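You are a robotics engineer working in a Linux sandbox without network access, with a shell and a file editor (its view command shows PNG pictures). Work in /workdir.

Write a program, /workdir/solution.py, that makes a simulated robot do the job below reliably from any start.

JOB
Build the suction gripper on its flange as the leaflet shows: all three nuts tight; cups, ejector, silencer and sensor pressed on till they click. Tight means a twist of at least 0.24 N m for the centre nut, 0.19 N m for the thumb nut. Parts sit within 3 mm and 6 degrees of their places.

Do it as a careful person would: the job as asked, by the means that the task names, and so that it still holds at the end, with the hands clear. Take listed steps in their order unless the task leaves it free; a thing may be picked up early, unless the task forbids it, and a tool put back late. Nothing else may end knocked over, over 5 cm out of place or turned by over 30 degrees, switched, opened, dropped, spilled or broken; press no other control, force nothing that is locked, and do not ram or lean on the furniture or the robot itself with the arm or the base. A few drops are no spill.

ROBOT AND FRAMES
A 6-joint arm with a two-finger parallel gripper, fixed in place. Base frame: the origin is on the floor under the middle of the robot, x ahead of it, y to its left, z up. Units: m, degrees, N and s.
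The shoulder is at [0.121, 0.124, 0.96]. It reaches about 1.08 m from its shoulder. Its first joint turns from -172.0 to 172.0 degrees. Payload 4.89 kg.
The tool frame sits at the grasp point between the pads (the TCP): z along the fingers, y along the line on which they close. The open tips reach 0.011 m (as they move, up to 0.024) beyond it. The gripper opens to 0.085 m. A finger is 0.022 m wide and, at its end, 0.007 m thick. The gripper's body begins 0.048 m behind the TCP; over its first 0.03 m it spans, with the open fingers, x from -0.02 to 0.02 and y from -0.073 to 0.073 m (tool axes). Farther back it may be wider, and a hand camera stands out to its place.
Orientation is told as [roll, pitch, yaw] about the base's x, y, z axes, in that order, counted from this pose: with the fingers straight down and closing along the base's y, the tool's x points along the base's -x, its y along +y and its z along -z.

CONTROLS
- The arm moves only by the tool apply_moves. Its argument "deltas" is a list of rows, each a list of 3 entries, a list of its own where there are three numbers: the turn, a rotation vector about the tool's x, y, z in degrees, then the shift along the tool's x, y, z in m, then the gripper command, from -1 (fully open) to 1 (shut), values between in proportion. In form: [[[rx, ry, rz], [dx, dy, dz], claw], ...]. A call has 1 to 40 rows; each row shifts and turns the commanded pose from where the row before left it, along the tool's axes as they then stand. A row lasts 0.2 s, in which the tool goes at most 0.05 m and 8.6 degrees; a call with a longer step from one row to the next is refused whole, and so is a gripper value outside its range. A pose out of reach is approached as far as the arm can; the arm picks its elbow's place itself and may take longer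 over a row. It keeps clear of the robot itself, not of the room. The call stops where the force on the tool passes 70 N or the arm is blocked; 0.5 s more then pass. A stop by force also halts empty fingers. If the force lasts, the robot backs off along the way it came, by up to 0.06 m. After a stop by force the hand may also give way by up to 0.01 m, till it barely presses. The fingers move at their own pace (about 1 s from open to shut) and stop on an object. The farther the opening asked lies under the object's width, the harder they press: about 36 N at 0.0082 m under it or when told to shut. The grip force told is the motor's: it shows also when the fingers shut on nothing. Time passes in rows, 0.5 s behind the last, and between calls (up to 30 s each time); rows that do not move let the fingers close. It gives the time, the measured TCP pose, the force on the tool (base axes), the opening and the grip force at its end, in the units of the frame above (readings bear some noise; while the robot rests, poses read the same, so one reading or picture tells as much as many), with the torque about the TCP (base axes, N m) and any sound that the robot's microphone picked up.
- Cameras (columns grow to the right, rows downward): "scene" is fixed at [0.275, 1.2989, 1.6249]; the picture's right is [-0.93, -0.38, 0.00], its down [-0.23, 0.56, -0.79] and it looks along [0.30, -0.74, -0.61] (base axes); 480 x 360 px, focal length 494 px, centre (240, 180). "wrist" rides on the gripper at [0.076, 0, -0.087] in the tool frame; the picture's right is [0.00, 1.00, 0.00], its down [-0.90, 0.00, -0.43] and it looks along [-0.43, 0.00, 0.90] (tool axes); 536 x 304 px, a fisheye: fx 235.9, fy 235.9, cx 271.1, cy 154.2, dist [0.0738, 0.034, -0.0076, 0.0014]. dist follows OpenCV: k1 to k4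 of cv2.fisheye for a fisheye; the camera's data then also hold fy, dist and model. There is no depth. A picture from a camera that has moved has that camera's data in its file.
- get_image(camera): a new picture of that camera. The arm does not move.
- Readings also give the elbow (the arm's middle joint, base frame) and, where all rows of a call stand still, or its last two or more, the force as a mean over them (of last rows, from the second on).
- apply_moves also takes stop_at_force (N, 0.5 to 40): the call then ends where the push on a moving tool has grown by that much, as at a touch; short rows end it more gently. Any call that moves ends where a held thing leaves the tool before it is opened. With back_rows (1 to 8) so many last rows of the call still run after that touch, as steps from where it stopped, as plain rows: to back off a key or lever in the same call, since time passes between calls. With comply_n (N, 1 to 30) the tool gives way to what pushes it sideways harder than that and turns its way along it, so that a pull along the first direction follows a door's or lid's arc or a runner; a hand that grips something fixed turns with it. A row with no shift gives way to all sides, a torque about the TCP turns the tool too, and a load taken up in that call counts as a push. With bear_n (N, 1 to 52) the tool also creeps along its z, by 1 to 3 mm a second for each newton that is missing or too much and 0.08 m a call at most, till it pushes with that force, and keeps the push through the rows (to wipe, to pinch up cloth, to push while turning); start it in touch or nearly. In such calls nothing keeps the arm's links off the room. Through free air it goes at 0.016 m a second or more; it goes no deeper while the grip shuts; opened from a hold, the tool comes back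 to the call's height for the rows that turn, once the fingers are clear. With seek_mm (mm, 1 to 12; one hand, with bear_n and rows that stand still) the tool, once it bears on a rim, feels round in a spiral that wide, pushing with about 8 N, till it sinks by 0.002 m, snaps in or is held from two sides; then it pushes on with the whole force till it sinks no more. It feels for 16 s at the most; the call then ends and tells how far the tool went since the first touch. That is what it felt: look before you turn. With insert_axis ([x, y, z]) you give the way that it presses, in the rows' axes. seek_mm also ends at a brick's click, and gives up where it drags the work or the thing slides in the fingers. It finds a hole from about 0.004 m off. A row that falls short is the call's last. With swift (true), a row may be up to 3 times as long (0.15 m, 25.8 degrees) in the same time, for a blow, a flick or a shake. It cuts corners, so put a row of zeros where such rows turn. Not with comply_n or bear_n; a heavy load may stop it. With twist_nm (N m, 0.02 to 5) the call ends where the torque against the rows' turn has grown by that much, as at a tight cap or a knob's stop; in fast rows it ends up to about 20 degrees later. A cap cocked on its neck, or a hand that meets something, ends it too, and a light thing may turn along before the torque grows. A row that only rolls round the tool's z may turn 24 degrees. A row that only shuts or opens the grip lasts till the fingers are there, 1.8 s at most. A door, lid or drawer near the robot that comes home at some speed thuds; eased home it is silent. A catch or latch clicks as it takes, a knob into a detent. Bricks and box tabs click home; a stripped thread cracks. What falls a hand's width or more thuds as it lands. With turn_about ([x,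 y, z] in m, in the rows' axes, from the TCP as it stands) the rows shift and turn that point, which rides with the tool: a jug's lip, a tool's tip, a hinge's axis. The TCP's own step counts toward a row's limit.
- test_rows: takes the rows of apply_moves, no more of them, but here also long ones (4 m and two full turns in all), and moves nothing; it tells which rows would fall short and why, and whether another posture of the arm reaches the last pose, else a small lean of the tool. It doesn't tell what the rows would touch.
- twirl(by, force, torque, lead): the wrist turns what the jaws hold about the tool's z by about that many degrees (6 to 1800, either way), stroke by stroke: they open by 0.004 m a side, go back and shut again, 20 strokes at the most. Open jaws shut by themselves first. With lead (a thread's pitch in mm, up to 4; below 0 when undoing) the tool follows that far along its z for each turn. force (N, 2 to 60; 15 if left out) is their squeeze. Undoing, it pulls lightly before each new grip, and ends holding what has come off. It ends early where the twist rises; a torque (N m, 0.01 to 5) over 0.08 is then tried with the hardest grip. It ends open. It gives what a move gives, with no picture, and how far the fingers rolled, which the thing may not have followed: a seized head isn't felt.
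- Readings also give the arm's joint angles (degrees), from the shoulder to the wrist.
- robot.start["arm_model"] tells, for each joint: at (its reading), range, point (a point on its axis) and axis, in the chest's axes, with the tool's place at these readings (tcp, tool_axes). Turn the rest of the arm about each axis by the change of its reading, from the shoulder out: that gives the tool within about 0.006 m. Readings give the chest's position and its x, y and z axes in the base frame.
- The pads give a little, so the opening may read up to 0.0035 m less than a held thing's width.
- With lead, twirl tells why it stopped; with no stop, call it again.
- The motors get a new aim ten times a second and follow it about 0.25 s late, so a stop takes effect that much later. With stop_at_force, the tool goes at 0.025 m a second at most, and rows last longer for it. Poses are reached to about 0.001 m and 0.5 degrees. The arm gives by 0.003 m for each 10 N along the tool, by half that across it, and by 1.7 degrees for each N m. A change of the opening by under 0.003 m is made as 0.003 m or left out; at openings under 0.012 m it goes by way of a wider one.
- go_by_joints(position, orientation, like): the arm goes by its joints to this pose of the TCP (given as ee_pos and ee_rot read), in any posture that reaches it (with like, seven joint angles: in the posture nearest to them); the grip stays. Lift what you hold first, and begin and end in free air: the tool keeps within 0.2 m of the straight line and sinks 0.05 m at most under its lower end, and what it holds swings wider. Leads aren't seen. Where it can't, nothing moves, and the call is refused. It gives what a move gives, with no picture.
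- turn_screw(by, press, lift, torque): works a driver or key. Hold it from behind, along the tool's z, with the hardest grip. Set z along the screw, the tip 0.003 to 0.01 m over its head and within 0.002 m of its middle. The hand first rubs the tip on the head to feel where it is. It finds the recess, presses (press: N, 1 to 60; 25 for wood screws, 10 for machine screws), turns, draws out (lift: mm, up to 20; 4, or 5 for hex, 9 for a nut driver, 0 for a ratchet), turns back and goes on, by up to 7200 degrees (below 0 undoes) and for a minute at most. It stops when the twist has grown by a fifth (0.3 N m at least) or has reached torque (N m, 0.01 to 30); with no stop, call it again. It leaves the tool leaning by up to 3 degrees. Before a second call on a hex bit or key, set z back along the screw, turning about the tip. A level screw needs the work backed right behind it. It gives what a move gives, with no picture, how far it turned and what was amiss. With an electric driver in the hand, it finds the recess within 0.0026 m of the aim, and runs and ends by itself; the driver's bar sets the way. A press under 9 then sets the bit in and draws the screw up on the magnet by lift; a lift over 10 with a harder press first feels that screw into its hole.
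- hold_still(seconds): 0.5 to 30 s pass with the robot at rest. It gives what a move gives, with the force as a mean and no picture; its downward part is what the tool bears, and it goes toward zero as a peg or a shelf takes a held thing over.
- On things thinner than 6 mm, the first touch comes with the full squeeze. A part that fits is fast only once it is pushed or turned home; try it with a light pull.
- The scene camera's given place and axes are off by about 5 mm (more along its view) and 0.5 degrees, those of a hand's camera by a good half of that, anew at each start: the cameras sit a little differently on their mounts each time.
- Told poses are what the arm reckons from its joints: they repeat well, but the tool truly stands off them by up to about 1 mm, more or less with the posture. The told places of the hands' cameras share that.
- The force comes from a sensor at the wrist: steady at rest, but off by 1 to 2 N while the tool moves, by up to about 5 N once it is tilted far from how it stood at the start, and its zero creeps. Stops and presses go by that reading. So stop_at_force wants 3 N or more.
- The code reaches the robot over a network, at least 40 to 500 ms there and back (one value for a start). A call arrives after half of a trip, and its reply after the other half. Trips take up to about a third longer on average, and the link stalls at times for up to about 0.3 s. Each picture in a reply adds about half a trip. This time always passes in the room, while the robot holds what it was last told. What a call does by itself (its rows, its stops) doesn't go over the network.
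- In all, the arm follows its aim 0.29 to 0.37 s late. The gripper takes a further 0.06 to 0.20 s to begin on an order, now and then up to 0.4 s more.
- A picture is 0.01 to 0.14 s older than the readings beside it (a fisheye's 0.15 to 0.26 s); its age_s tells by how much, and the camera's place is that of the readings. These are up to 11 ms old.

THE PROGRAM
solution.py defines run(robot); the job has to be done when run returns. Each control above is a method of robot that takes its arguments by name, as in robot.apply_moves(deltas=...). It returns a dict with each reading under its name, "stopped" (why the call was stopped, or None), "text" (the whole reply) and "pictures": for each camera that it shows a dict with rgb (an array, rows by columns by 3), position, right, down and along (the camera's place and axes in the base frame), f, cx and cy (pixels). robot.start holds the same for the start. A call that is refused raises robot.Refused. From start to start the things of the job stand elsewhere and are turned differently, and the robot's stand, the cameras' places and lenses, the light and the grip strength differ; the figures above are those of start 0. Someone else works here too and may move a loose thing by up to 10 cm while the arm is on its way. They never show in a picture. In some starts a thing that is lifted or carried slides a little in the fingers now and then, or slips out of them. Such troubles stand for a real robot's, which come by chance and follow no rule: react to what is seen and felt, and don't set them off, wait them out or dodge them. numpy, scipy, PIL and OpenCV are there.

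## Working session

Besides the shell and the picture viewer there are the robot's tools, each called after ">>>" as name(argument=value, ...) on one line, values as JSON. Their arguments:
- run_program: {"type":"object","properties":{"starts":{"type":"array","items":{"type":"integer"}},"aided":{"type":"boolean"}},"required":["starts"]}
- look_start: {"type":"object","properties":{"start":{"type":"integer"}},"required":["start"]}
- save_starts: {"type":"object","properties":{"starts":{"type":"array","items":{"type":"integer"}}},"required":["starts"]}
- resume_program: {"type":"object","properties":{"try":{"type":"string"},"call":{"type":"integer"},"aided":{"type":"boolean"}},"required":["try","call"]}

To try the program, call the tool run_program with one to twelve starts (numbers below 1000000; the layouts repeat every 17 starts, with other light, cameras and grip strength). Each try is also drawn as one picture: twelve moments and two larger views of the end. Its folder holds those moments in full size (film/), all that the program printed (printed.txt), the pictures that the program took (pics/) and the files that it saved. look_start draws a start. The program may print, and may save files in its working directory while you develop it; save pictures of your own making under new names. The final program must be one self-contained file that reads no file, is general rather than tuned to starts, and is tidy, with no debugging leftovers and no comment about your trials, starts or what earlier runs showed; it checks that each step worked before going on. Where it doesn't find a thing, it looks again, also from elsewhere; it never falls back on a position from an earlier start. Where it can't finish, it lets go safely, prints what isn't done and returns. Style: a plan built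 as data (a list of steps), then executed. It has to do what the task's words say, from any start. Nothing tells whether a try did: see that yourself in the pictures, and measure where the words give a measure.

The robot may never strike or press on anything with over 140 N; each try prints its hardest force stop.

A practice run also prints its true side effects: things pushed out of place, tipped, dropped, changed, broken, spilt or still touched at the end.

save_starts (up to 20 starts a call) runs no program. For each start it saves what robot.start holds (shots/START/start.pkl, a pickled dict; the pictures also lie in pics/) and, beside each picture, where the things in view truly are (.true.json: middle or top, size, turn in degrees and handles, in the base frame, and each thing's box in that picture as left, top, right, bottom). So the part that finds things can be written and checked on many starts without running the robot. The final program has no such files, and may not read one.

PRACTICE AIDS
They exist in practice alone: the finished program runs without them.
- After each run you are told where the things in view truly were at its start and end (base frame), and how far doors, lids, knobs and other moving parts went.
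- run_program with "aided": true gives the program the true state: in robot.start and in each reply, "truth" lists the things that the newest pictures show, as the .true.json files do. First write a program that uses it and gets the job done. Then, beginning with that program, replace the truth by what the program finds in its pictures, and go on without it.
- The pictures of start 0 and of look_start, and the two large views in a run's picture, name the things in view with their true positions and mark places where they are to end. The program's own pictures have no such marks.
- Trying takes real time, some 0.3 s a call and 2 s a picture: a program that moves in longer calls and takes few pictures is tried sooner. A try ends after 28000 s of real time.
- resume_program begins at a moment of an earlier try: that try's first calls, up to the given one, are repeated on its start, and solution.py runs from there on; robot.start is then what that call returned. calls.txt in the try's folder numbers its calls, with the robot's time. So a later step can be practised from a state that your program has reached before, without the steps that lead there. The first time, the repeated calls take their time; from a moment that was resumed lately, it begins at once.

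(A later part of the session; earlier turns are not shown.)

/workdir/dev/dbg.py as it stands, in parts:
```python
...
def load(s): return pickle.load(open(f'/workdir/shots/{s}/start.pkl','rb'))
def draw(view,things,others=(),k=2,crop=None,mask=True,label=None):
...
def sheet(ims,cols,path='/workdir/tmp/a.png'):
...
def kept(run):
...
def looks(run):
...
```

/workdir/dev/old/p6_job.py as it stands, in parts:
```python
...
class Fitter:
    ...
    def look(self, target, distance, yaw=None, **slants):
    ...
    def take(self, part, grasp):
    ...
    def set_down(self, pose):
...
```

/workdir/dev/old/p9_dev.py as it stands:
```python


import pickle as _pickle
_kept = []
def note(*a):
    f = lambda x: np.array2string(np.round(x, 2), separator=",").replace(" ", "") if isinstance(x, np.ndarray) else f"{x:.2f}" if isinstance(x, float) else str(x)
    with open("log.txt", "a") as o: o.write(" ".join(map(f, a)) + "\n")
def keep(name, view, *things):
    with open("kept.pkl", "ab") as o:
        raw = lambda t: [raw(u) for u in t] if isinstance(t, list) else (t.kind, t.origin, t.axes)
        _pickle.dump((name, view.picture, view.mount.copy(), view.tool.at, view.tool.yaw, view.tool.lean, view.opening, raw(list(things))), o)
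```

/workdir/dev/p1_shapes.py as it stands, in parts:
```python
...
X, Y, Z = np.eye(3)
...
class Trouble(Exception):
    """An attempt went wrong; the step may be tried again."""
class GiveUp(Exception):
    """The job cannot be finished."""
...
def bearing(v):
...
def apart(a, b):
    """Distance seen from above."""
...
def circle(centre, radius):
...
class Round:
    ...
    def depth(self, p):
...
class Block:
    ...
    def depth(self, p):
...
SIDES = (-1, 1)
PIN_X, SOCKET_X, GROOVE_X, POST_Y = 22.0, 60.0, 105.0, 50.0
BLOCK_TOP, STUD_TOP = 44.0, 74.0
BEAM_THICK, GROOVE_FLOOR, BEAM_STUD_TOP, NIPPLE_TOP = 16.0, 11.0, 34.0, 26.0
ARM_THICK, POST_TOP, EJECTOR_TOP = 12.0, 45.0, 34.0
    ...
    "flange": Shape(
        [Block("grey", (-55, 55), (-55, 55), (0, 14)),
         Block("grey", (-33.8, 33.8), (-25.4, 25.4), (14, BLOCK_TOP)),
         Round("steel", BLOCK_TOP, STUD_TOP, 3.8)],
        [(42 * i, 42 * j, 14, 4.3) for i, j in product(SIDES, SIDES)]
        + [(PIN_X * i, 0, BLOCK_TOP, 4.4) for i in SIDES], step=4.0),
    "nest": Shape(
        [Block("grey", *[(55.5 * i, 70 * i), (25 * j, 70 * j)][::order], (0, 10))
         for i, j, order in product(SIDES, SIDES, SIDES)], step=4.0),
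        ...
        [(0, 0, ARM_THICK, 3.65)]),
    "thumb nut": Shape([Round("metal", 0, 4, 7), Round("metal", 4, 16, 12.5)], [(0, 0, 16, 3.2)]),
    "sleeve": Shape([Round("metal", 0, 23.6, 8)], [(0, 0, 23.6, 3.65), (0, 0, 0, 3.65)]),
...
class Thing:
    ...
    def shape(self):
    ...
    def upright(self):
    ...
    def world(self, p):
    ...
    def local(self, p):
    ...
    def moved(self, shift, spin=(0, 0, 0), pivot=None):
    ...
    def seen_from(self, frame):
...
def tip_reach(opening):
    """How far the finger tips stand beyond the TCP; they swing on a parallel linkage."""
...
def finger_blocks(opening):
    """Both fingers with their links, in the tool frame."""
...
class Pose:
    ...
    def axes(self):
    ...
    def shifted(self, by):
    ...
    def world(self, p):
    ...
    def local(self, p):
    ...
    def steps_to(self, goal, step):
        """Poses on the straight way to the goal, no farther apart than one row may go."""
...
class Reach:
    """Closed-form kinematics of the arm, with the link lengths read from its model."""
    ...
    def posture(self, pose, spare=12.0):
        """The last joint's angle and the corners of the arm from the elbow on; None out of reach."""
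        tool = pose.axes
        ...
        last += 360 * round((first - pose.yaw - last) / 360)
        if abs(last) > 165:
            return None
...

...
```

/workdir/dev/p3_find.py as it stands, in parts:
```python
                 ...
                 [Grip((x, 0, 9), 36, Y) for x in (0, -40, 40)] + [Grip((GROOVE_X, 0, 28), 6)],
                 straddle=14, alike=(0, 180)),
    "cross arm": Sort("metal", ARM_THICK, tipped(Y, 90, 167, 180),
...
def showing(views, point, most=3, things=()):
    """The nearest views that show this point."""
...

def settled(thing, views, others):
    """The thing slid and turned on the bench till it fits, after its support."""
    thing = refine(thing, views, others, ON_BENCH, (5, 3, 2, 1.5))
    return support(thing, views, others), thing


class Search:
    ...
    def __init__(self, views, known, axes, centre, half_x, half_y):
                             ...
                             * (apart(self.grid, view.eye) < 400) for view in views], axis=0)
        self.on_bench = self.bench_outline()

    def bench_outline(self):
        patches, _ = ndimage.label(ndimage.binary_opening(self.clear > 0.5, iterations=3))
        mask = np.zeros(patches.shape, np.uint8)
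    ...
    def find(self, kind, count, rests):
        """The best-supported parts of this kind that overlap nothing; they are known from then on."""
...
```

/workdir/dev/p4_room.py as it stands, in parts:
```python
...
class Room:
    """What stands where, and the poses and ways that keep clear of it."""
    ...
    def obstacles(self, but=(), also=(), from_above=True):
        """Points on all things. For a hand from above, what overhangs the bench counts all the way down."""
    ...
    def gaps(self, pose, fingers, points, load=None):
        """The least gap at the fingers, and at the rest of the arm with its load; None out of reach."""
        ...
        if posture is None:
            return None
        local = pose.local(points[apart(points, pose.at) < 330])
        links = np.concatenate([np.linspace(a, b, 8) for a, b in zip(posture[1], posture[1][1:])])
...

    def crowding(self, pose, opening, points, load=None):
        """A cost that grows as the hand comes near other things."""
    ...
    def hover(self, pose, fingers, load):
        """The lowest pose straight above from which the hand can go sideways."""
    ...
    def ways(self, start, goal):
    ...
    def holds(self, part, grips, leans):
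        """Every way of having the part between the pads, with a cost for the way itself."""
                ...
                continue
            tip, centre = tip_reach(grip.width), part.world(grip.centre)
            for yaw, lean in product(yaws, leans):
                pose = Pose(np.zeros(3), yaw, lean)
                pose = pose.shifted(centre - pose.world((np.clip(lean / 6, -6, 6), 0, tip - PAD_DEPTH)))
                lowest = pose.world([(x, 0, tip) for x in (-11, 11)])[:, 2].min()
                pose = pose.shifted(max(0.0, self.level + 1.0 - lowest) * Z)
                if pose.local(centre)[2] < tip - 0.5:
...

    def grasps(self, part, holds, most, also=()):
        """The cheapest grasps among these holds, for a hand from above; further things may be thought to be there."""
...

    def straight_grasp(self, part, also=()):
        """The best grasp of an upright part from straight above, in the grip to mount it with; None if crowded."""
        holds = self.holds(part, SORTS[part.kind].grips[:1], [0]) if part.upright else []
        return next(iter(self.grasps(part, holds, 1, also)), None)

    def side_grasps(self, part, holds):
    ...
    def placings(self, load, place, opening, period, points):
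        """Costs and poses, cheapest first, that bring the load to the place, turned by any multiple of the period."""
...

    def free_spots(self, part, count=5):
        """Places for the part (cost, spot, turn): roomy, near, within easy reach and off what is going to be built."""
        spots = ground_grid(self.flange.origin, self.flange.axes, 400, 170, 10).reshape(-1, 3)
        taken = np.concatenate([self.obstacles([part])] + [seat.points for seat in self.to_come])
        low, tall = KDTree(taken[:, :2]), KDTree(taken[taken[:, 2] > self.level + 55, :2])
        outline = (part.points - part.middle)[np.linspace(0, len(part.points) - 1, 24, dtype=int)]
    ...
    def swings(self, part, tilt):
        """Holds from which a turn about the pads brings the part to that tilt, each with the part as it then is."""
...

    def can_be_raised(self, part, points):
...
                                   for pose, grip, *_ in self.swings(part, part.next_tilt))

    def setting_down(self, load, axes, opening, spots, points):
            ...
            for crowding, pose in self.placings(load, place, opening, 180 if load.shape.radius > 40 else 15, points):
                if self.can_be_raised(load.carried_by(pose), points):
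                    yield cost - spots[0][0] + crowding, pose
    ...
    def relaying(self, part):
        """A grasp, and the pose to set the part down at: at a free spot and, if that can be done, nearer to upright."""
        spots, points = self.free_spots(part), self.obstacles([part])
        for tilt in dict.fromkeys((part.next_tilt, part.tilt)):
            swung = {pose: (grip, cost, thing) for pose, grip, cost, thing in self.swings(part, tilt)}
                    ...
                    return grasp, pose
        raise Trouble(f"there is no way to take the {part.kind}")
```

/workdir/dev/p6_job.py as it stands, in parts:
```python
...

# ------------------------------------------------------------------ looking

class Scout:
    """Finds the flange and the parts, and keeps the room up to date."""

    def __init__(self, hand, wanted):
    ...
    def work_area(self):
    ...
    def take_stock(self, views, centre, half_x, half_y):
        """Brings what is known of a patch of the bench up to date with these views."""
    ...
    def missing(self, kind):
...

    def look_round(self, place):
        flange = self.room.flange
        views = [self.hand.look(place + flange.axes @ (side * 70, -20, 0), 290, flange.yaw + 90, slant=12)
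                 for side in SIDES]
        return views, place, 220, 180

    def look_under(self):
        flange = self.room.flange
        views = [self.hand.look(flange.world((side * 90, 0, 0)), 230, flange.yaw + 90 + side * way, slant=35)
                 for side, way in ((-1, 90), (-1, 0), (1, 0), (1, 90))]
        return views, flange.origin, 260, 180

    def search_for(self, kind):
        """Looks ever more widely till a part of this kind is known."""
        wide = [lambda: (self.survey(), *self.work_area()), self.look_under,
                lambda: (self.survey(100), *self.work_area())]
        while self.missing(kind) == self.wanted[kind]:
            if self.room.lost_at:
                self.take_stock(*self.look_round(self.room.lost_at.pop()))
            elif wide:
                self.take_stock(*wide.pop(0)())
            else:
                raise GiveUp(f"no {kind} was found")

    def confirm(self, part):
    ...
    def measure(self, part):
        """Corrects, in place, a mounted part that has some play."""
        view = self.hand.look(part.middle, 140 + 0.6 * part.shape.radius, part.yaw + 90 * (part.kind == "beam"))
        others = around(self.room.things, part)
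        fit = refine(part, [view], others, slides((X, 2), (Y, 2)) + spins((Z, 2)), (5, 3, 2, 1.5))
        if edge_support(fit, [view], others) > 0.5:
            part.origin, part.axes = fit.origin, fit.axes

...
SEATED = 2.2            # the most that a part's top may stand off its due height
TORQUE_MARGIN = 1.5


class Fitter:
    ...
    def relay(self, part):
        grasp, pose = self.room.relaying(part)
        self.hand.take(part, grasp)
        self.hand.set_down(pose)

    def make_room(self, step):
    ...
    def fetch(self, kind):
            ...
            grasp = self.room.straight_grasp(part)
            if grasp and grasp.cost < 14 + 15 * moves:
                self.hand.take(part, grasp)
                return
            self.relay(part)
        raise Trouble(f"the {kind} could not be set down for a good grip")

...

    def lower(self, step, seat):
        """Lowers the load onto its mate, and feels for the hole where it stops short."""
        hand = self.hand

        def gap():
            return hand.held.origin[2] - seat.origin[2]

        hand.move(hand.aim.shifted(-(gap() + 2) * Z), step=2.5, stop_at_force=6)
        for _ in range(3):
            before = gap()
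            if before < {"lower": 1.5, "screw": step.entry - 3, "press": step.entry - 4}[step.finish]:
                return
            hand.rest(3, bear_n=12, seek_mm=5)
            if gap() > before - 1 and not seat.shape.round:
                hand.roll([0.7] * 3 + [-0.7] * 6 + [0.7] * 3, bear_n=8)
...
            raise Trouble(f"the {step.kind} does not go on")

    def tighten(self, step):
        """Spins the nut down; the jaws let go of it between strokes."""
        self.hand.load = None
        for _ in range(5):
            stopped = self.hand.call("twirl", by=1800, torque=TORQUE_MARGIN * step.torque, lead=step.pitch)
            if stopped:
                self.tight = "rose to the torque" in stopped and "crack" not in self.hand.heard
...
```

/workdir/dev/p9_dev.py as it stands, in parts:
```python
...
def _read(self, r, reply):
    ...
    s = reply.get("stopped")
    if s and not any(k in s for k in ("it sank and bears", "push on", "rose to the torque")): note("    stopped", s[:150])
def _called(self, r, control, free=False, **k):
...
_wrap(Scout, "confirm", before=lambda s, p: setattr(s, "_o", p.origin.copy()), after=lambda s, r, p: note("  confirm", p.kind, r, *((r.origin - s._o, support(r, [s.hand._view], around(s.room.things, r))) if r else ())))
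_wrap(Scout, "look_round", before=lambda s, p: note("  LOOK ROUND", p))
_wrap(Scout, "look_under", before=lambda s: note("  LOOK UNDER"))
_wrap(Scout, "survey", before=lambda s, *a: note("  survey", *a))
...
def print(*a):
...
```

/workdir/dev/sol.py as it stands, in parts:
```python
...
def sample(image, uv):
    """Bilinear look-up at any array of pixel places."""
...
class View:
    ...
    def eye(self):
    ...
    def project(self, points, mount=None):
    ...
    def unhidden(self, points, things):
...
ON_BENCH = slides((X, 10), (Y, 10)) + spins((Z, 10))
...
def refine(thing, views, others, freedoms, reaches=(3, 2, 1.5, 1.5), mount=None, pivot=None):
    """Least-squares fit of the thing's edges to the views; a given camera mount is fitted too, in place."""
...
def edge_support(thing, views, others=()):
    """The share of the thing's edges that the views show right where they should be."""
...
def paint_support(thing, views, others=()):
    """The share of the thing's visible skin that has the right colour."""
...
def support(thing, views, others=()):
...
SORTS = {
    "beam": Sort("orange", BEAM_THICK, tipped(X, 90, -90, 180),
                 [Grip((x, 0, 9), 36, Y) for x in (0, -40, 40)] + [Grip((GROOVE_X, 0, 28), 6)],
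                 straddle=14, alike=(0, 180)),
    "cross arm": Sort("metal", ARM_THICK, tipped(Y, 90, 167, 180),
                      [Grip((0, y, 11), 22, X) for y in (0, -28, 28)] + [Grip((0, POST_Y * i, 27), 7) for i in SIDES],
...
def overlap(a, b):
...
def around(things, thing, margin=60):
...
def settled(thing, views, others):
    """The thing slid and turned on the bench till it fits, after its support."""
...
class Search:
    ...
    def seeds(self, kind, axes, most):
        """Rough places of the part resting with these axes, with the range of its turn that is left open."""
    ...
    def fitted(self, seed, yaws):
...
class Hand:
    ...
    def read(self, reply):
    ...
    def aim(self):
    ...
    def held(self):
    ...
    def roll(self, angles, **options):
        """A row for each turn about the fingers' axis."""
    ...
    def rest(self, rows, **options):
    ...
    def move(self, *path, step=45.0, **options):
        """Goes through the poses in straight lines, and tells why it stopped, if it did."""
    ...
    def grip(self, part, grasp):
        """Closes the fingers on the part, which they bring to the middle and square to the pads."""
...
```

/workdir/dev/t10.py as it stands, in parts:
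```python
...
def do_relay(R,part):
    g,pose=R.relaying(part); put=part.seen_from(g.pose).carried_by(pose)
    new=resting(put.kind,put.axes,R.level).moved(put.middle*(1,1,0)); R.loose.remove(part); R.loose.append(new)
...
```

View /workdir/runs/010_start25/film.png

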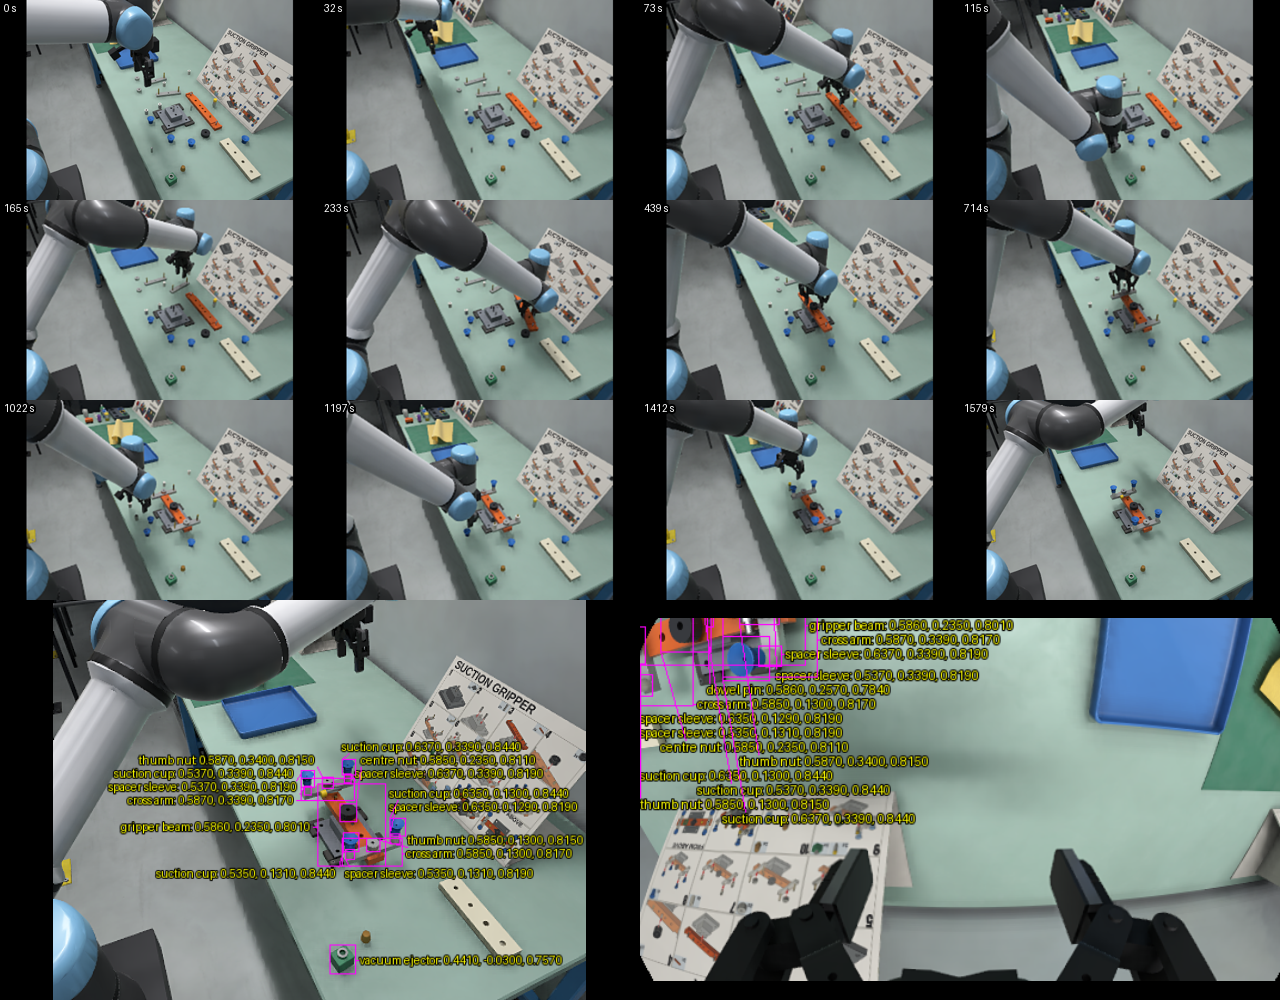

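```bash
cd /workdir; sed -i 's/"push on"/"changed by as much"/' dev/p9_dev.py; grep -v "stopped in row.*changed by" runs/010_start25/log.txt > tmp/l.txt; grep -n -A16 "STEP sensor" tmp/l.txt | cut -c1-130; grep -n -E "sensor|LOSE" tmp/l.txt | head -8 | cut -c1-130; cd dev; cat > v6.py <<'E'
from dbg import *
L=looks(sys.argv[1]); t0,t1=map(float,sys.argv[2:4]); kind=sys.argv[4] if len(sys.argv)>4 else None
ims=[draw(v,[p for p in loose if kind in (None,p.kind) and apart(p.middle,v.eye)<350],k=1,mask=False,label=f'{t:.0f}') for t,v,loose,fixed,cl,lv in L if t0<=t<=t1]
sheet(ims[:12],3); print(len(ims))
E
python v6.py 010_start25 1330 1490 sensor
```

```text
136:1304 STEP sensor
137-1309   confirm sensor <sensor [792.7,220.5,740.] t0> [-0.,-0.1,0.] 0.44
138-1316   grip sensor <G L0 c0> w 16.00 off [0.4,-0.3,0.2]
139-1339     seek [2.3,5.3,-2.1] w 15.60 F [-2.1,1.,7.5]  
140-1344     seek [0.8,3.4,-11.3] w 15.60 F [0.5,-0.2,0.4]  stopped in row 3: it sank and 
141-1362     seek [-2.6,5.3,-2.5] w 15.60 F [-2.8,-3.6,8.8]  
142-1362   lowered [3.4,14.7,6.9] w 15.60
143-1364     bear28 [0.2,0.5,-5.5] w 15.60 F [-7.,-5.1,26.2]  
144-1366     heard thud
145-1374   feel sensor None 
146-1374   LOSE <sensor [586.9,293.6,788.] t0>
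147-1374   LOOK ROUND [586.9,293.7,740.]
148-1385   confirm sensor <sensor [582.1,396.7,747.8] t90> [-0.5,-0.1,0.] 0.48
149-1396   grip sensor <G L28 c14> w 15.60 off [0.2,-0.2,0.1]
150-1397   set_down sensor <P [585.4,452.6,779.9] y-4 L-62>
151-1413   confirm sensor <sensor [566.3,454.2,740.] t0> [0.4,-0.7,0.] 0.21
152-1420   grip sensor <G L0 c0> w 15.60 off [0.,-0.3,-0.5]
136:1304 STEP sensor
137:1309   confirm sensor <sensor [792.7,220.5,740.] t0> [-0.,-0.1,0.] 0.44
138:1316   grip sensor <G L0 c0> w 16.00 off [0.4,-0.3,0.2]
145:1374   feel sensor None 
146:1374   LOSE <sensor [586.9,293.6,788.] t0>
148:1385   confirm sensor <sensor [582.1,396.7,747.8] t90> [-0.5,-0.1,0.] 0.48
149:1396   grip sensor <G L28 c14> w 15.60 off [0.2,-0.2,0.1]
150:1397   set_down sensor <P [585.4,452.6,779.9] y-4 L-62>
6
```

View /workdir/tmp/a.png

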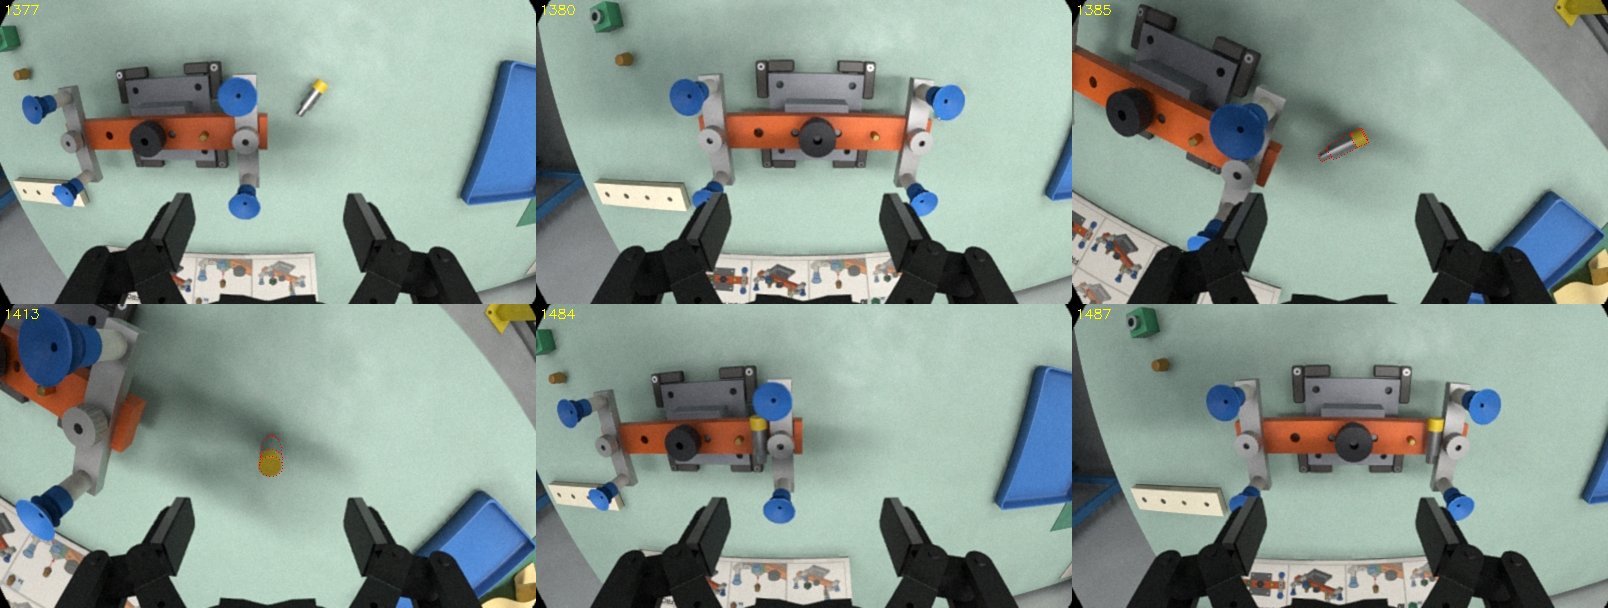

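```bash
cd /workdir; grep -n -A14 "STEP beam" tmp/l.txt | cut -c1-120; cd dev; python - <<'E'
from dbg import *
L=looks('010_start25'); ims=[]
for t,v,loose,fixed,cl,lv in L:
    b=[p for p in loose+fixed if p.kind=='beam']
    if b and t<260 and v.unhidden(b[0].world([[60,0,20],[-60,0,16]]),[]).all():
        b=b[0]; o=around(loose+fixed,b); r=[settled(b.moved(0,e*Z),[v],o) for e in (0,180)]
        print(round(t),round(b.yaw),[round(x[0],3) for x in r])
        ims.append(draw(v,[],k=2,crop=(v.project(b.middle),100),mask=False,label=f'{t:.0f}'))
sheet(ims[:8],4)
E
```

```text
15:139 STEP beam
16-143   confirm cross arm <cross arm [639.5,389.3,740.] t0> [0.1,0.2,0.] 0.76
17-152   grip cross arm <G L0 c0> w 22.00 off [0.4,0.5,-0.1]
18-154   set_down cross arm <P [715.7,413.9,770.] y16 L0>
19-171   confirm cup <cup [519.,124.2,740.] t0> [0.,-0.2,0.] 0.79
20-178   grip cup <G L0 c0> w 24.40 off [0.3,0.2,1.5]
21-180   set_down cup <P [445.5,194.2,776.4] y14 L0>
22-193   confirm sleeve <sleeve [560.6,320.8,740.] t0> [0.4,0.5,0.] 0.31
23-202   grip sleeve <G L0 c1> w 15.20 off [0.1,-1.1,0.3]
24-203   set_down sleeve <P [435.7,384.3,774.2] y35 L0>
25-217   confirm beam <beam [729.2,220.4,740.] t0> [-0.3,-0.1,0.] 0.59
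26-226   grip beam <G L0 c13> w 36.00 off [0.7,0.2,-0.5]
27-228   set_down beam <P [725.1,175.3,766.8] y75 L0>
28-241   confirm beam <beam [735.8,213.5,740.5] t0> [0.7,-0.1,0.] 0.72
29-248   grip beam <G L0 c24> w 36.00 off [-0.3,-0.,-0.1]
74 -90 [np.float64(0.745), np.float64(0.653)]
217 -90 [np.float64(0.586), np.float64(0.592)]
241 75 [np.float64(0.722), np.float64(0.72)]
```

View /workdir/tmp/a.png

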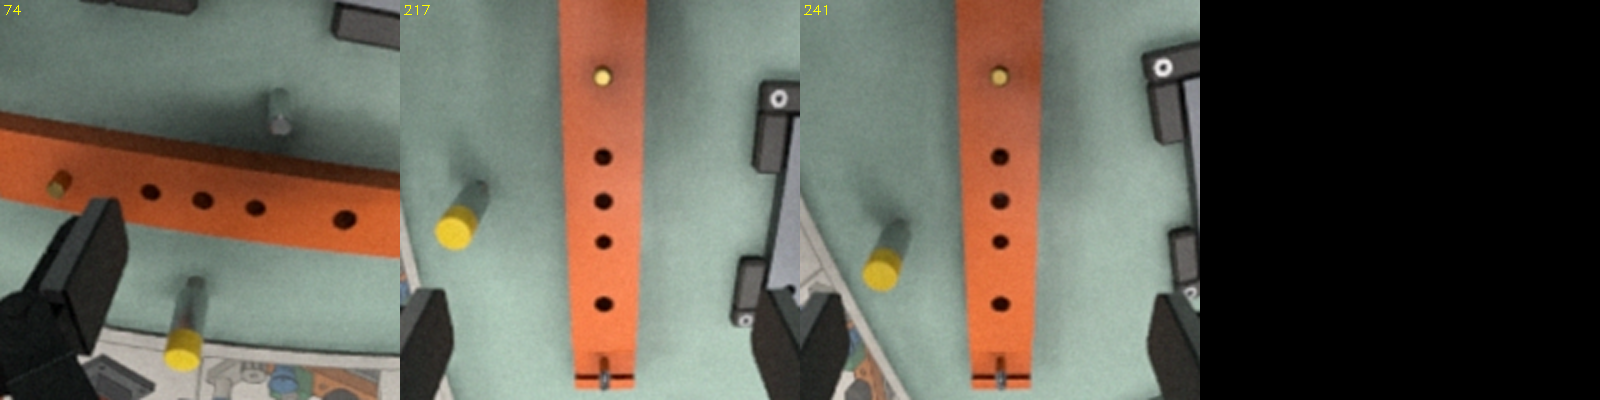

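```bash
cd /workdir/dev; python - <<'E'
from t10 import *
def lead(b,v,o):
    sp=b.world([(-SOCKET_X,0,BEAM_THICK),(SOCKET_X,0,BEAM_THICK)])
    if v.unhidden(sp,o).all() and np.linalg.norm(v.eye-b.middle)<420: return round(float(np.diff(sample(v.colour,v.project(sp))[:,2])[0]),1)
for s in (1,2,3,7,8,11,14,16):
    R=fresh(s); b=[p for p in R.loose if p.kind=='beam'][0]
    print(s,[x for v in views(survey(s),'survey') if (x:=lead(b,v,around(R.things,b))) is not None])
for r in ('010_start25','010_start32'):
    print(r,[(x) for t,v,loose,fixed,cl,lv in looks(r) for b in loose+fixed if b.kind=='beam' if (x:=lead(b,v,around(loose+fixed,b))) is not None])
for r in '17 21 22 24 27 29'.split():
    print(r,[lead(th[0],v,[]) for n,v,th in kept('009_start'+r) if th[0].kind=='beam' and n in('sight','done')])
for t,v,loose,fixed,cl,lv in looks('010_start25'):
    if round(t) in (217,241,983):
        R=Room(Reach(load(8))); R.loose,R.fixed,R.clutter,R.level=loose,fixed,cl,lv
        b=[p for p in loose if p.kind=='beam'][0] if t<900 else min(loose,key=lambda p:apart(p.middle,np.array([488,309,0])))
        for pose,g,c in list(R.holds(b,SORTS[b.kind].grips[:1],[0]))[:2]:
            print(t,round(pose.yaw),[(o.kind,np.round(R.gaps(pose,finger_blocks(43),o.points))) for o in R.things if o is not b and R.gaps(pose,finger_blocks(43),o.points) and min(R.gaps(pose,finger_blocks(43),o.points))<15], R.gaps(pose,finger_blocks(43),cl))
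E
```

```text
1 [1.1, 0.1, 1.3]
2 [1.0, 0.7, 0.7]
3 [0.6, 1.5, 1.1]
7 [0.9, 0.5, 0.6]
8 [1.0, 0.8, 1.1]
11 [0.3, 0.8, 0.9, 0.7]
14 [1.2, 0.4, 0.6]
16 [0.9, 0.9, 0.3]
010_start25 [0.7, 0.6, 2.7, -2.3, -0.8, -0.8, -0.8, -0.9, -1.3, -0.6, -0.5, -1.3, -0.8, -0.6, -0.9, -0.8, -0.7, -0.4, -0.8, -0.6, -0.9, -0.8]
010_start32 [0.5, 0.2, 0.8, 1.2, 0.2, 0.3]
17 [-0.7, 1.2, 0.7]
21 [2.5, 1.0, 1.0]
22 [-0.6, 0.8, 1.0]
24 [-0.5, 0.8, 1.6]
27 [1.4, 1.1, 0.9]
29 [2.6, 1.1, 0.8]
216.8 -90 [('sensor', array([ 1., 25.]))] (40.0, 40.0)
216.8 90 [('sensor', array([ 1., 25.]))] (40.0, 40.0)
240.6 75 [('sensor', array([-0., 26.]))] (40.0, 40.0)
240.6 -105 [('sensor', array([-0., 26.]))] (40.0, 40.0)
982.8 21 [('nest', array([ 8., 40.])), ('cross arm', array([27.,  5.])), ('cup', array([ 9., 40.]))] (40.0, 40.0)
982.8 36 [('nest', array([ 4., 40.])), ('cross arm', array([26.,  5.])), ('cup', array([14., 40.]))] (40.0, 40.0)
```

```bash
cd /workdir/dev; python - <<'E'
from t10 import *
for t,v,loose,fixed,cl,lv in looks('010_start25'):
    if round(t)==983:
        R=Room(Reach(load(8))); R.loose,R.fixed,R.clutter,R.level=loose,fixed,cl,lv
        b=min(loose,key=lambda p:apart(p.middle,np.array([488,309,0])))
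        g=R.straight_grasp(b); R.loose.remove(b); ld=b.seen_from(g.pose); ld=ld.moved(0,ld.axes[:,2]*bearing(X@ld.axes))
        F=finger_blocks(16); h=R.hover(g.pose,F,ld); print(g.pose.yaw,g.cost,h.at,R.gaps(h,F,R.obstacles(),ld))
        arm=[f for f in fixed if f.kind=='cross arm'][0]; seat=PLAN[8].seat_on({'left cross arm':arm})
        o=R.placings(ld,seat,26,90,R.obstacles()); print([(round(c),round(p.yaw)) for c,p in o])
        goal=R.hover(o[0][1].shifted(26*Z),F,ld); print(goal.at,R.gaps(goal,F,R.obstacles(),ld))
        for path in R.ways(h,goal):
            poses=[p for a,b in zip([h]+path,path) for p in a.steps_to(b,15)]
            print(all(R.reach.posture(p,spare=2) for p in poses), round(min(min(R.gaps(p,F,R.obstacles(),ld) or [99]) for p in poses),1),end='; ')
        print(R.reach.base,R.reach.offsets,[ (np.round(p.at),p.yaw) for p in poses if not R.reach.posture(p,spare=2)][:2])
E
```

```text
186.12402510398007 3.7032643737024635 [488.85388122 309.41594038 844.22642097] (np.float64(31.89083402396414), np.float64(32.60674839283273))
[(0, 0), (1, 90), (1, -90), (2, 180)]
[638.05469656 338.05976579 897.22642097] (np.float64(34.17071921713206), np.float64(23.500000000000007))
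True 0.7; True 23.5; False 23.5; False 23.5; True 23.5; False 23.5; False 23.5; True 23.5; False 23.5; False 23.5; True 23.5; False 23.5; False 23.5; True 23.5; False 23.5; False 23.5; [ 59.9   0.  960. ] [  0.      137.98914 137.98914   6.9612    6.96162 134.0068  134.03414] [(array([ 478.,  302., 1037.]), np.float64(186.12402510398007)), (array([ 468.,  294., 1037.]), np.float64(186.12402510398007))]
```

```bash
cd /workdir/dev; python - <<'E'
from t10 import *
ims=[]
def lead(b,v,o):
    sp=b.world([(-SOCKET_X,0,BEAM_THICK),(SOCKET_X,0,BEAM_THICK)])
    if v.unhidden(sp,o).all() and np.linalg.norm(v.eye-b.middle)<420:
        ring=np.concatenate([circle(np.zeros(3),r)[0] for r in (2,4)])
        c=sample(v.colour,v.project(sp[:,None]+ring))
        top=sample(v.colour,v.project(sp+9.5*Z))
        return (round(float(np.diff(c[...,2].min(1))[0]),1), round(float(np.diff(top[:,2])[0]),1), round(float(np.diff((top[:,0]-top[:,1]))[0]),1))
for r in '17 21 22 24 27 29'.split():
    for n,v,th in kept('009_start'+r):
        if th[0].kind=='beam' and n=='sight':
            b=th[0]; print(r,lead(b,v,[]))
            ims+= [draw(v,[],k=4,crop=(v.project(b.world((x,0,16))),16),mask=False,label=f'{r} {x}') for x in (-60,60)]
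sheet(ims,12)
for s in (1,2,3,7,8,11,14,16):
    R=fresh(s); b=[p for p in R.loose if p.kind=='beam'][0]
    print(s,[x for v in views(survey(s),'survey') if (x:=lead(b,v,around(R.things,b))) is not None])
E
```

```text
17 (-0.4, 0.4, 0.8)
21 (1.4, 0.4, -0.3)
22 (-0.2, 0.6, 0.7)
24 (0.1, 0.6, 0.7)
27 (1.6, 2.5, -0.1)
29 (1.8, 0.3, -0.3)
1 [(1.4, 0.1, -0.4), (0.4, 1.1, -0.8), (1.2, 0.3, -0.5)]
2 [(1.1, 0.1, -0.6), (0.7, 0.3, -0.6), (0.8, 0.2, -0.5)]
3 [(0.6, 0.3, -0.6), (1.1, 0.7, -0.6), (1.2, 0.3, -0.3)]
7 [(0.9, 0.1, -0.5), (0.7, 0.1, -0.4), (0.6, 0.1, -0.5)]
8 [(1.0, 0.1, -0.6), (0.7, 0.4, -0.6), (1.2, 0.2, -0.4)]
11 [(0.3, 0.0, -0.3), (0.9, 0.1, -0.6), (0.8, 0.6, -0.7), (0.8, 0.5, -0.4)]
14 [(1.3, 0.1, -0.6), (0.3, 0.4, -0.6), (0.7, 0.2, -0.5)]
16 [(0.9, -0.1, -0.5), (0.9, 0.0, -0.5), (0.4, 0.0, -0.3)]
```

View /workdir/tmp/a.png

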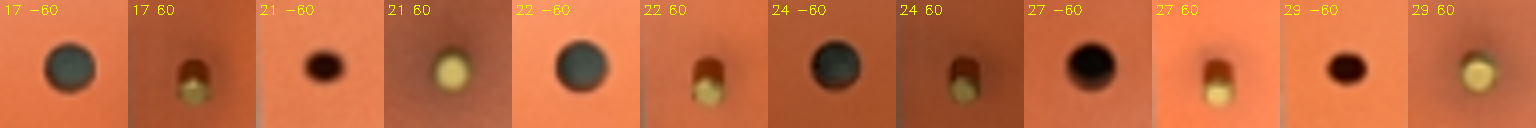

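```bash
cd /workdir/dev; cat > sub.py <<'E'
def sub(fn,*pairs):
    s=open(fn).read()
    for a,b in pairs:
        assert s.count(a)>=1,(fn,a)
        s=s.replace(a,b)
    open(fn,'w').write(s)
E
python - <<'E'
from sub import sub
sub('p1_shapes.py',('if abs(last) > 165:','if abs(last) > 172 - spare:'),
('''        """The last joint's angle and the corners of the arm from the elbow on; None out of reach."""''',
'''        """The last joint's angle and the corners of the arm from the elbow on; None without some reach to spare."""'''))
sub('p3_find.py',('straddle=14, alike=(0, 180)),','straddle=14),'),
('''def settled(thing, views, others):
    """The thing slid and turned on the bench till it fits, after its support."""
    thing = refine(thing, views, others, ON_BENCH, (5, 3, 2, 1.5))
''','''def right_way_round(beam, views, others):
    """The beam's socket and nipple have the same outline from above, but only the nipple's top is yellow."""
    tops = beam.world([(SOCKET_X * side, 0, NIPPLE_TOP) for side in SIDES])
    lead = sum(np.diff(sample(view.colour, view.project(tops)) @ (-1, -1, 1))[0]
               for view in views if view.unhidden(tops, others).all())
    return beam.moved(0, 180 * Z) if lead < 0 else beam


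def settled(thing, views, others):
    """The thing slid and turned on the bench till it fits, after its support."""
    thing = refine(thing, views, others, ON_BENCH, (5, 3, 2, 1.5))
    if thing.kind == "beam" and thing.upright:
        thing = right_way_round(thing, views, others)
'''),
('''        self.on_bench = self.bench_outline()

    def bench_outline(self):
''','''        self.ground = self.outline()

    def outline(self):
        """The cells that are on the bench."""
'''),('self.on_bench','self.ground'))
s=open('p3_find.py').read()
s+='''

class SearchOnTop(Search):
    """Looks for parts that have come to rest on faces of the work, at the height of the patch."""

    def outline(self):
        below = self.grid - 1.5 * Z
        face = np.any([thing.shape.depth(thing.local(below)) > 0 for thing in self.known], axis=0)
        return ndimage.binary_dilation(face, iterations=4)

    def blank(self, things):
        self.known += things
        self.layers = {}
'''
open('p3_find.py','w').write(s)
sub('p4_room.py',
('''            tip, centre = tip_reach(grip.width), part.world(grip.centre)
''','''            tip, centre = tip_reach(grip.width), part.world(grip.centre)
            floor = part.world(part.shape.hull)[:, 2].min()
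'''),('self.level + 1.0 - lowest','floor + 1.0 - lowest'),
('''    def can_be_raised(self, part, points):
        return part.upright or any(self.crowding(pose, grip.width + 13, points) < 15
                                   for pose, grip, *_ in self.swings(part, part.next_tilt))
''','''    def handy(self, part, points):
        """Whether the part can be taken well from where it is, to be mounted or else to be raised."""
        holds = self.straight_holds(part) if part.upright else self.swings(part, part.next_tilt)
        return any(self.crowding(pose, grip.width + 13, points) < (6 if part.upright else 15)
                   for pose, grip, *_ in holds)
'''),('self.can_be_raised(','self.handy('),
('''    def straight_grasp(self, part, also=()):
        """The best grasp of an upright part from straight above, in the grip to mount it with; None if crowded."""
        holds = self.holds(part, SORTS[part.kind].grips[:1], [0]) if part.upright else []
        return next(iter(self.grasps(part, holds, 1, also)), None)
''','''    def straight_holds(self, part):
        """Holds of an upright part from straight above, in the grip to mount it with."""
        return self.holds(part, SORTS[part.kind].grips[:1], [0]) if part.upright else []

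    def straight_grasp(self, part, also=()):
        return next(iter(self.grasps(part, self.straight_holds(part), 1, also)), None)
'''),
('''    def free_spots(self, part, count=5):''','''    def free_spots(self, part, count=6):'''),
('''        taken = np.concatenate([self.obstacles([part])] + [seat.points for seat in self.to_come])
''','''        taken = np.concatenate([self.obstacles([part])] + [seat.points for seat in self.to_come])
'''),
('''        for tilt in dict.fromkeys((part.next_tilt, part.tilt)):''','''        for tilt in dict.fromkeys((part.next_tilt, part.tilt)):'''),
('''        raise Trouble(f"there is no way to take the {part.kind}")
''','''        return None
'''),
('''"""A grasp, and the pose to set the part down at: at a free spot and, if that can be done, nearer to upright."""''',
'''"""A grasp and a pose that bring the part to a free spot, nearer to upright if that can be done; or None."""'''))
sub('p6_job.py',
('''        grasp, pose = self.room.relaying(part)
        self.hand.take(part, grasp)
        self.hand.set_down(pose)
''','''        """Moves the part to where it is handier; tells whether there was a way to."""
        way = self.room.relaying(part)
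        if way:
            self.hand.take(part, way[0])
            self.hand.set_down(way[1])
        return bool(way)
'''),
('''            if grasp and grasp.cost < 14 + 15 * moves:
                self.hand.take(part, grasp)
                return
            self.relay(part)
''','''            if grasp and grasp.cost < 14 + 15 * moves or not self.relay(part):
                if not grasp:
                    raise Trouble(f"there is no way to take the {kind}")
                self.hand.take(part, grasp)
                return
'''),
('''    def look_round(self, place):
        flange = self.room.flange
        views = [self.hand.look(place + flange.axes @ (side * 70, -20, 0), 290, flange.yaw + 90, slant=12)
                 for side in SIDES]
        return views, place, 220, 180

    def look_under(self):
        flange = self.room.flange
        views = [self.hand.look(flange.world((side * 90, 0, 0)), 230, flange.yaw + 90 + side * way, slant=35)
                 for side, way in ((-1, 90), (-1, 0), (1, 0), (1, 90))]
        return views, flange.origin, 260, 180

    def search_for(self, kind):
        """Looks ever more widely till a part of this kind is known."""
        wide = [lambda: (self.survey(), *self.work_area()), self.look_under,
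                lambda: (self.survey(100), *self.work_area())]
        while self.missing(kind) == self.wanted[kind]:
            if self.room.lost_at:
                self.take_stock(*self.look_round(self.room.lost_at.pop()))
            elif wide:
                self.take_stock(*wide.pop(0)())
            else:
                raise GiveUp(f"no {kind} was found")
''','''    def search_round(self, place):
        flange = self.room.flange
        views = [self.hand.look(place + flange.axes @ (side * 70, -20, 0), 290, flange.yaw + 90, slant=12)
                 for side in SIDES]
        self.take_stock(views, place, 220, 180)

    def search_work(self, kind):
        """Looks under the work from all sides, and on top of it."""
        room, flange = self.room, self.room.flange
        views = [self.hand.look(flange.world((side * 90, 0, 0)), 230, flange.yaw + 90 + side * way, slant=35)
                 for side, way in ((-1, 90), (-1, 0), (1, 0), (1, 90))]
        self.take_stock(views, flange.origin, 260, 180)
        for height in LEDGES:
            search = SearchOnTop(views, room.things, flange.axes, flange.origin + height * Z, 150, 90)
            room.loose += search.find(kind, self.missing(kind), [np.eye(3), *SORTS[kind].fallen])

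    def search_for(self, kind):
        """Looks ever more widely till a part of this kind is known."""
        wider = [lambda: self.take_stock(self.survey(), *self.work_area()), lambda: self.search_work(kind),
                 lambda: self.take_stock(self.survey(100), *self.work_area())]
        while self.missing(kind) == self.wanted[kind]:
            if self.room.lost_at:
                self.search_round(self.room.lost_at.pop())
            elif wider:
                wider.pop(0)()
            else:
                raise GiveUp(f"no {kind} was found")
'''),
('''        if edge_support(fit, [view], others) > 0.5:
''','''        if part.kind == "beam" and len(self.room.fixed) and part is self.room.fixed[-1]:
            fit = right_way_round(fit, [view], others)
        if edge_support(fit, [view], others) > 0.5:
'''),
('''        if gap() > step.entry - 2.5 and not hand.clicked:
            raise Trouble(f"the {step.kind} does not go on")
''','''        if gap() > step.entry - 2.5 and not hand.clicked:
            raise Trouble(f"the {step.kind} does not go on")
'''))
s=open('p6_job.py').read()
a=s.index('    def lower(self'); b=s.index('    def tighten(')
s=s[:a]+'''    def lower(self, step, seat):
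        """Lowers the load onto its mate, and feels for the hole where it stops short."""
        hand = self.hand
        enough = {"lower": 1.5, "screw": step.entry - 3, "press": step.entry - 4}[step.finish]

        def gap():
            return hand.held.origin[2] - seat.origin[2]

        hand.move(hand.aim.shifted(-(gap() + 2) * Z), step=2.5, stop_at_force=6)
        for _ in range(3):
            before = gap()
            if before < enough or hand.clicked:
                break
            hand.rest(3, bear_n=12, seek_mm=5)
            if apart(hand.held.origin, seat.origin) > ASTRAY:
                raise Trouble(f"the {step.kind} does not find its seat")
            if gap() > before - 1 and not seat.shape.round:
                hand.roll([0.7] * 3 + [-0.7] * 6 + [0.7] * 3, bear_n=8)
        if gap() > step.entry - 2.5 and not hand.clicked:
            raise Trouble(f"the {step.kind} does not go on")
        if gap() < -SEATED and not hand.clicked:
            raise Trouble(f"the {step.kind} went past its seat")

'''+s[b:]
s=s.replace('TORQUE_MARGIN = 1.5\n','ASTRAY = 7.0            # how far beside its seat a part may be when it finds a hole\nTORQUE_MARGIN = 1.5\n').replace('part.kind == "beam" and len(self.room.fixed) and part is self.room.fixed[-1]','part.kind == "beam"')
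s=s.replace('''# ------------------------------------------------------------------ looking
''','''# ------------------------------------------------------------------ looking

LEDGES = (BASE_TOP, BLOCK_TOP + BEAM_THICK, BLOCK_TOP, NEST_TOP, BLOCK_TOP + GROOVE_FLOOR + ARM_THICK)

''')
open('p6_job.py','w').write(s)
sub('p1_shapes.py',('BLOCK_TOP, STUD_TOP = 44.0, 74.0','NEST_TOP, BASE_TOP, BLOCK_TOP, STUD_TOP = 10.0, 14.0, 44.0, 74.0'),('(-55, 55), (0, 14))','(-55, 55), (0, BASE_TOP))'),('(14, BLOCK_TOP)','(BASE_TOP, BLOCK_TOP)'),('42 * j, 14, 4.3','42 * j, BASE_TOP, 4.3'),('[::order], (0, 10))','[::order], (0, NEST_TOP))'))
sub('p9_dev.py',('"look_round"','"search_round"'),('"look_under", before=lambda s:','"search_work", before=lambda s, k:'))
sub('t10.py',('g,pose=R.relaying(part);','w=R.relaying(part)\n    if not w: raise Trouble()\n    g,pose=w;'))
E
python - <<'E'
from t10 import *
def lead(b,v,o):
    tops=b.world([(SOCKET_X*s,0,NIPPLE_TOP) for s in SIDES])
    if v.unhidden(tops,o).all() and np.linalg.norm(v.eye-b.middle)<450: return round(float(np.diff(sample(v.colour,v.project(tops))@(-1,-1,1))[0]),1)
for r in '17 21 22 24 27 29'.split(): print([lead(th[0],v,[]) for n,v,th in kept('009_start'+r) if th[0].kind=='beam' and n in('sight','done')],end='')
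for s in (1,2,3,7,8,11,14,16):
    R=fresh(s); b=[p for p in R.loose if p.kind=='beam'][0]
    print([x for v in views(survey(s),'survey') if (x:=lead(b,v,around(R.things,b))) is not None],end='')
for r in ('010_start25','010_start32'):
    print('\n',r,[(x) for t,v,loose,fixed,cl,lv in looks(r) for b in loose+fixed if b.kind=='beam' if (x:=lead(b,v,around(loose+fixed,b))) is not None])
L=[l for l in looks('010_start25') if 1523<l[0]<1544]; vs=[l[1] for l in L]; t,v,loose,fixed,cl,lv=L[-1]; f=fixed[0]; print(len(vs))
for kind in ('sensor','sleeve','pin','thumb nut','cup'):
  t0=time.time()
  for h in LEDGES:
    S=SearchOnTop(vs,loose+fixed,f.axes,f.origin+h*Z,150,90)
    for p in S.find(kind,1,[np.eye(3),*SORTS[kind].fallen]):
        R=Room(Reach(load(8))); R.loose,R.fixed,R.clutter,R.level=loose+[p],fixed,cl,lv; w=R.relaying(p)
        print(kind,h,f.local(p.middle).round(),p.tilt,round(support(p,showing(vs,p.middle),around(fixed,p)),2),w and (w[0].cost,w[0].pose.lean))
  print(kind,round(time.time()-t0))
E
python t10.py 8 3 12
```

```text
[0.6, 0.6, 1.0][0.9, 0.7, 0.8][0.9, 1.2, 1.0][0.8, 1.3, 1.5][2.9, 0.8, 0.7][0.9, 1.0, 0.8][0.3, 0.4, 1.4, 0.8][0.4, 0.6, 0.4][0.7, 1.1, 0.7][0.4, 0.4, 0.3][0.2, 0.4, 0.7, 0.6][0.3, 0.4, 1.0, 1.0][0.2, 0.5, 0.8, 0.5][0.2, 0.4, 0.4, 0.1]
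 010_start25 [0.4, 1.0, -0.8, -1.8, -1.4, -0.9, -2.0, -0.8, -1.9, -0.2, -2.1, -0.3, -0.1, -0.2]

 010_start32 [0.5, 1.8, 0.9, 0.9]
4
sensor 2
sleeve 4
pin 44.0 [-21. -24.  48.] 90 0.58 (np.float64(58.26973407300631), 0)
pin 6
thumb nut 6
cup 1
8 14 room2 cross arm L0>0 c0 t0>0; room2 cup L0>0 c0 t0>0; room2 sleeve L0>0 c0 t0>0; beam: L0>0 c13 t0>0 c1
3 11 room2 ejector L0>0 c0 t0>0; room2 cup L0>0 c0 t0>0; room2 sleeve L0>0 c0 t0>0; room2 sleeve L0>0 c0 t0>0
12 13 room2 ejector L0>0 c14 t0>0; room2 thumb nut L0>0 c0 t0>0; room2 sleeve L0>0 c0 t0>0; sleeve: L24>24 c13 t0>0 c0; silencer: NOWAY
```

```bash
cd /workdir/dev; python - <<'E'
from t10 import *
L=[l for l in looks('010_start25') if 1523<l[0]<1544]; vs=[l[1] for l in L]; t,v,loose,fixed,cl,lv=L[-1]; f=fixed[0]
S=SearchOnTop(vs,loose+fixed,f.axes,f.origin+60*Z,150,90)
fits=sorted([S.fitted(*sd) for sd in S.seeds('sensor',SORTS['sensor'].fallen[0],7)],key=lambda f:-f[0])
for sc,p in fits[:4]:
    o=around(fixed,p); w=showing(vs,p.middle,things=o); print(round(sc,2),f.local(p.middle).round(),edge_support(p,w,o),paint_support(p,w,o),[q.kind for q in fixed if overlap(p,q)])
p=fits[0][1]
sheet([draw(v,[p],fixed,k=4,crop=(v.project(p.middle),45),mask=False) for v in vs],4)
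R=Room(Reach(load(8))); R.loose,R.fixed,R.clutter,R.level=loose+[p],fixed,cl,lv; w=R.relaying(p); print(w and (w[0].cost,w[0].pose.lean))
E
```

```text
0.41 [-83.   2.  68.] 0.6880222497101502 0.6009167638318292 []
0.17 [-101.  -21.   68.] 0.329757684619008 0.5082453953400823 ['cross arm']
0.16 [-106.   -2.   68.] 0.0 0.0 ['beam', 'cross arm', 'thumb nut']
0.12 [-83.   2.  68.] 0.3610754525116298 0.34072931351200225 []
(np.float64(58.75157983877218), 0)
```

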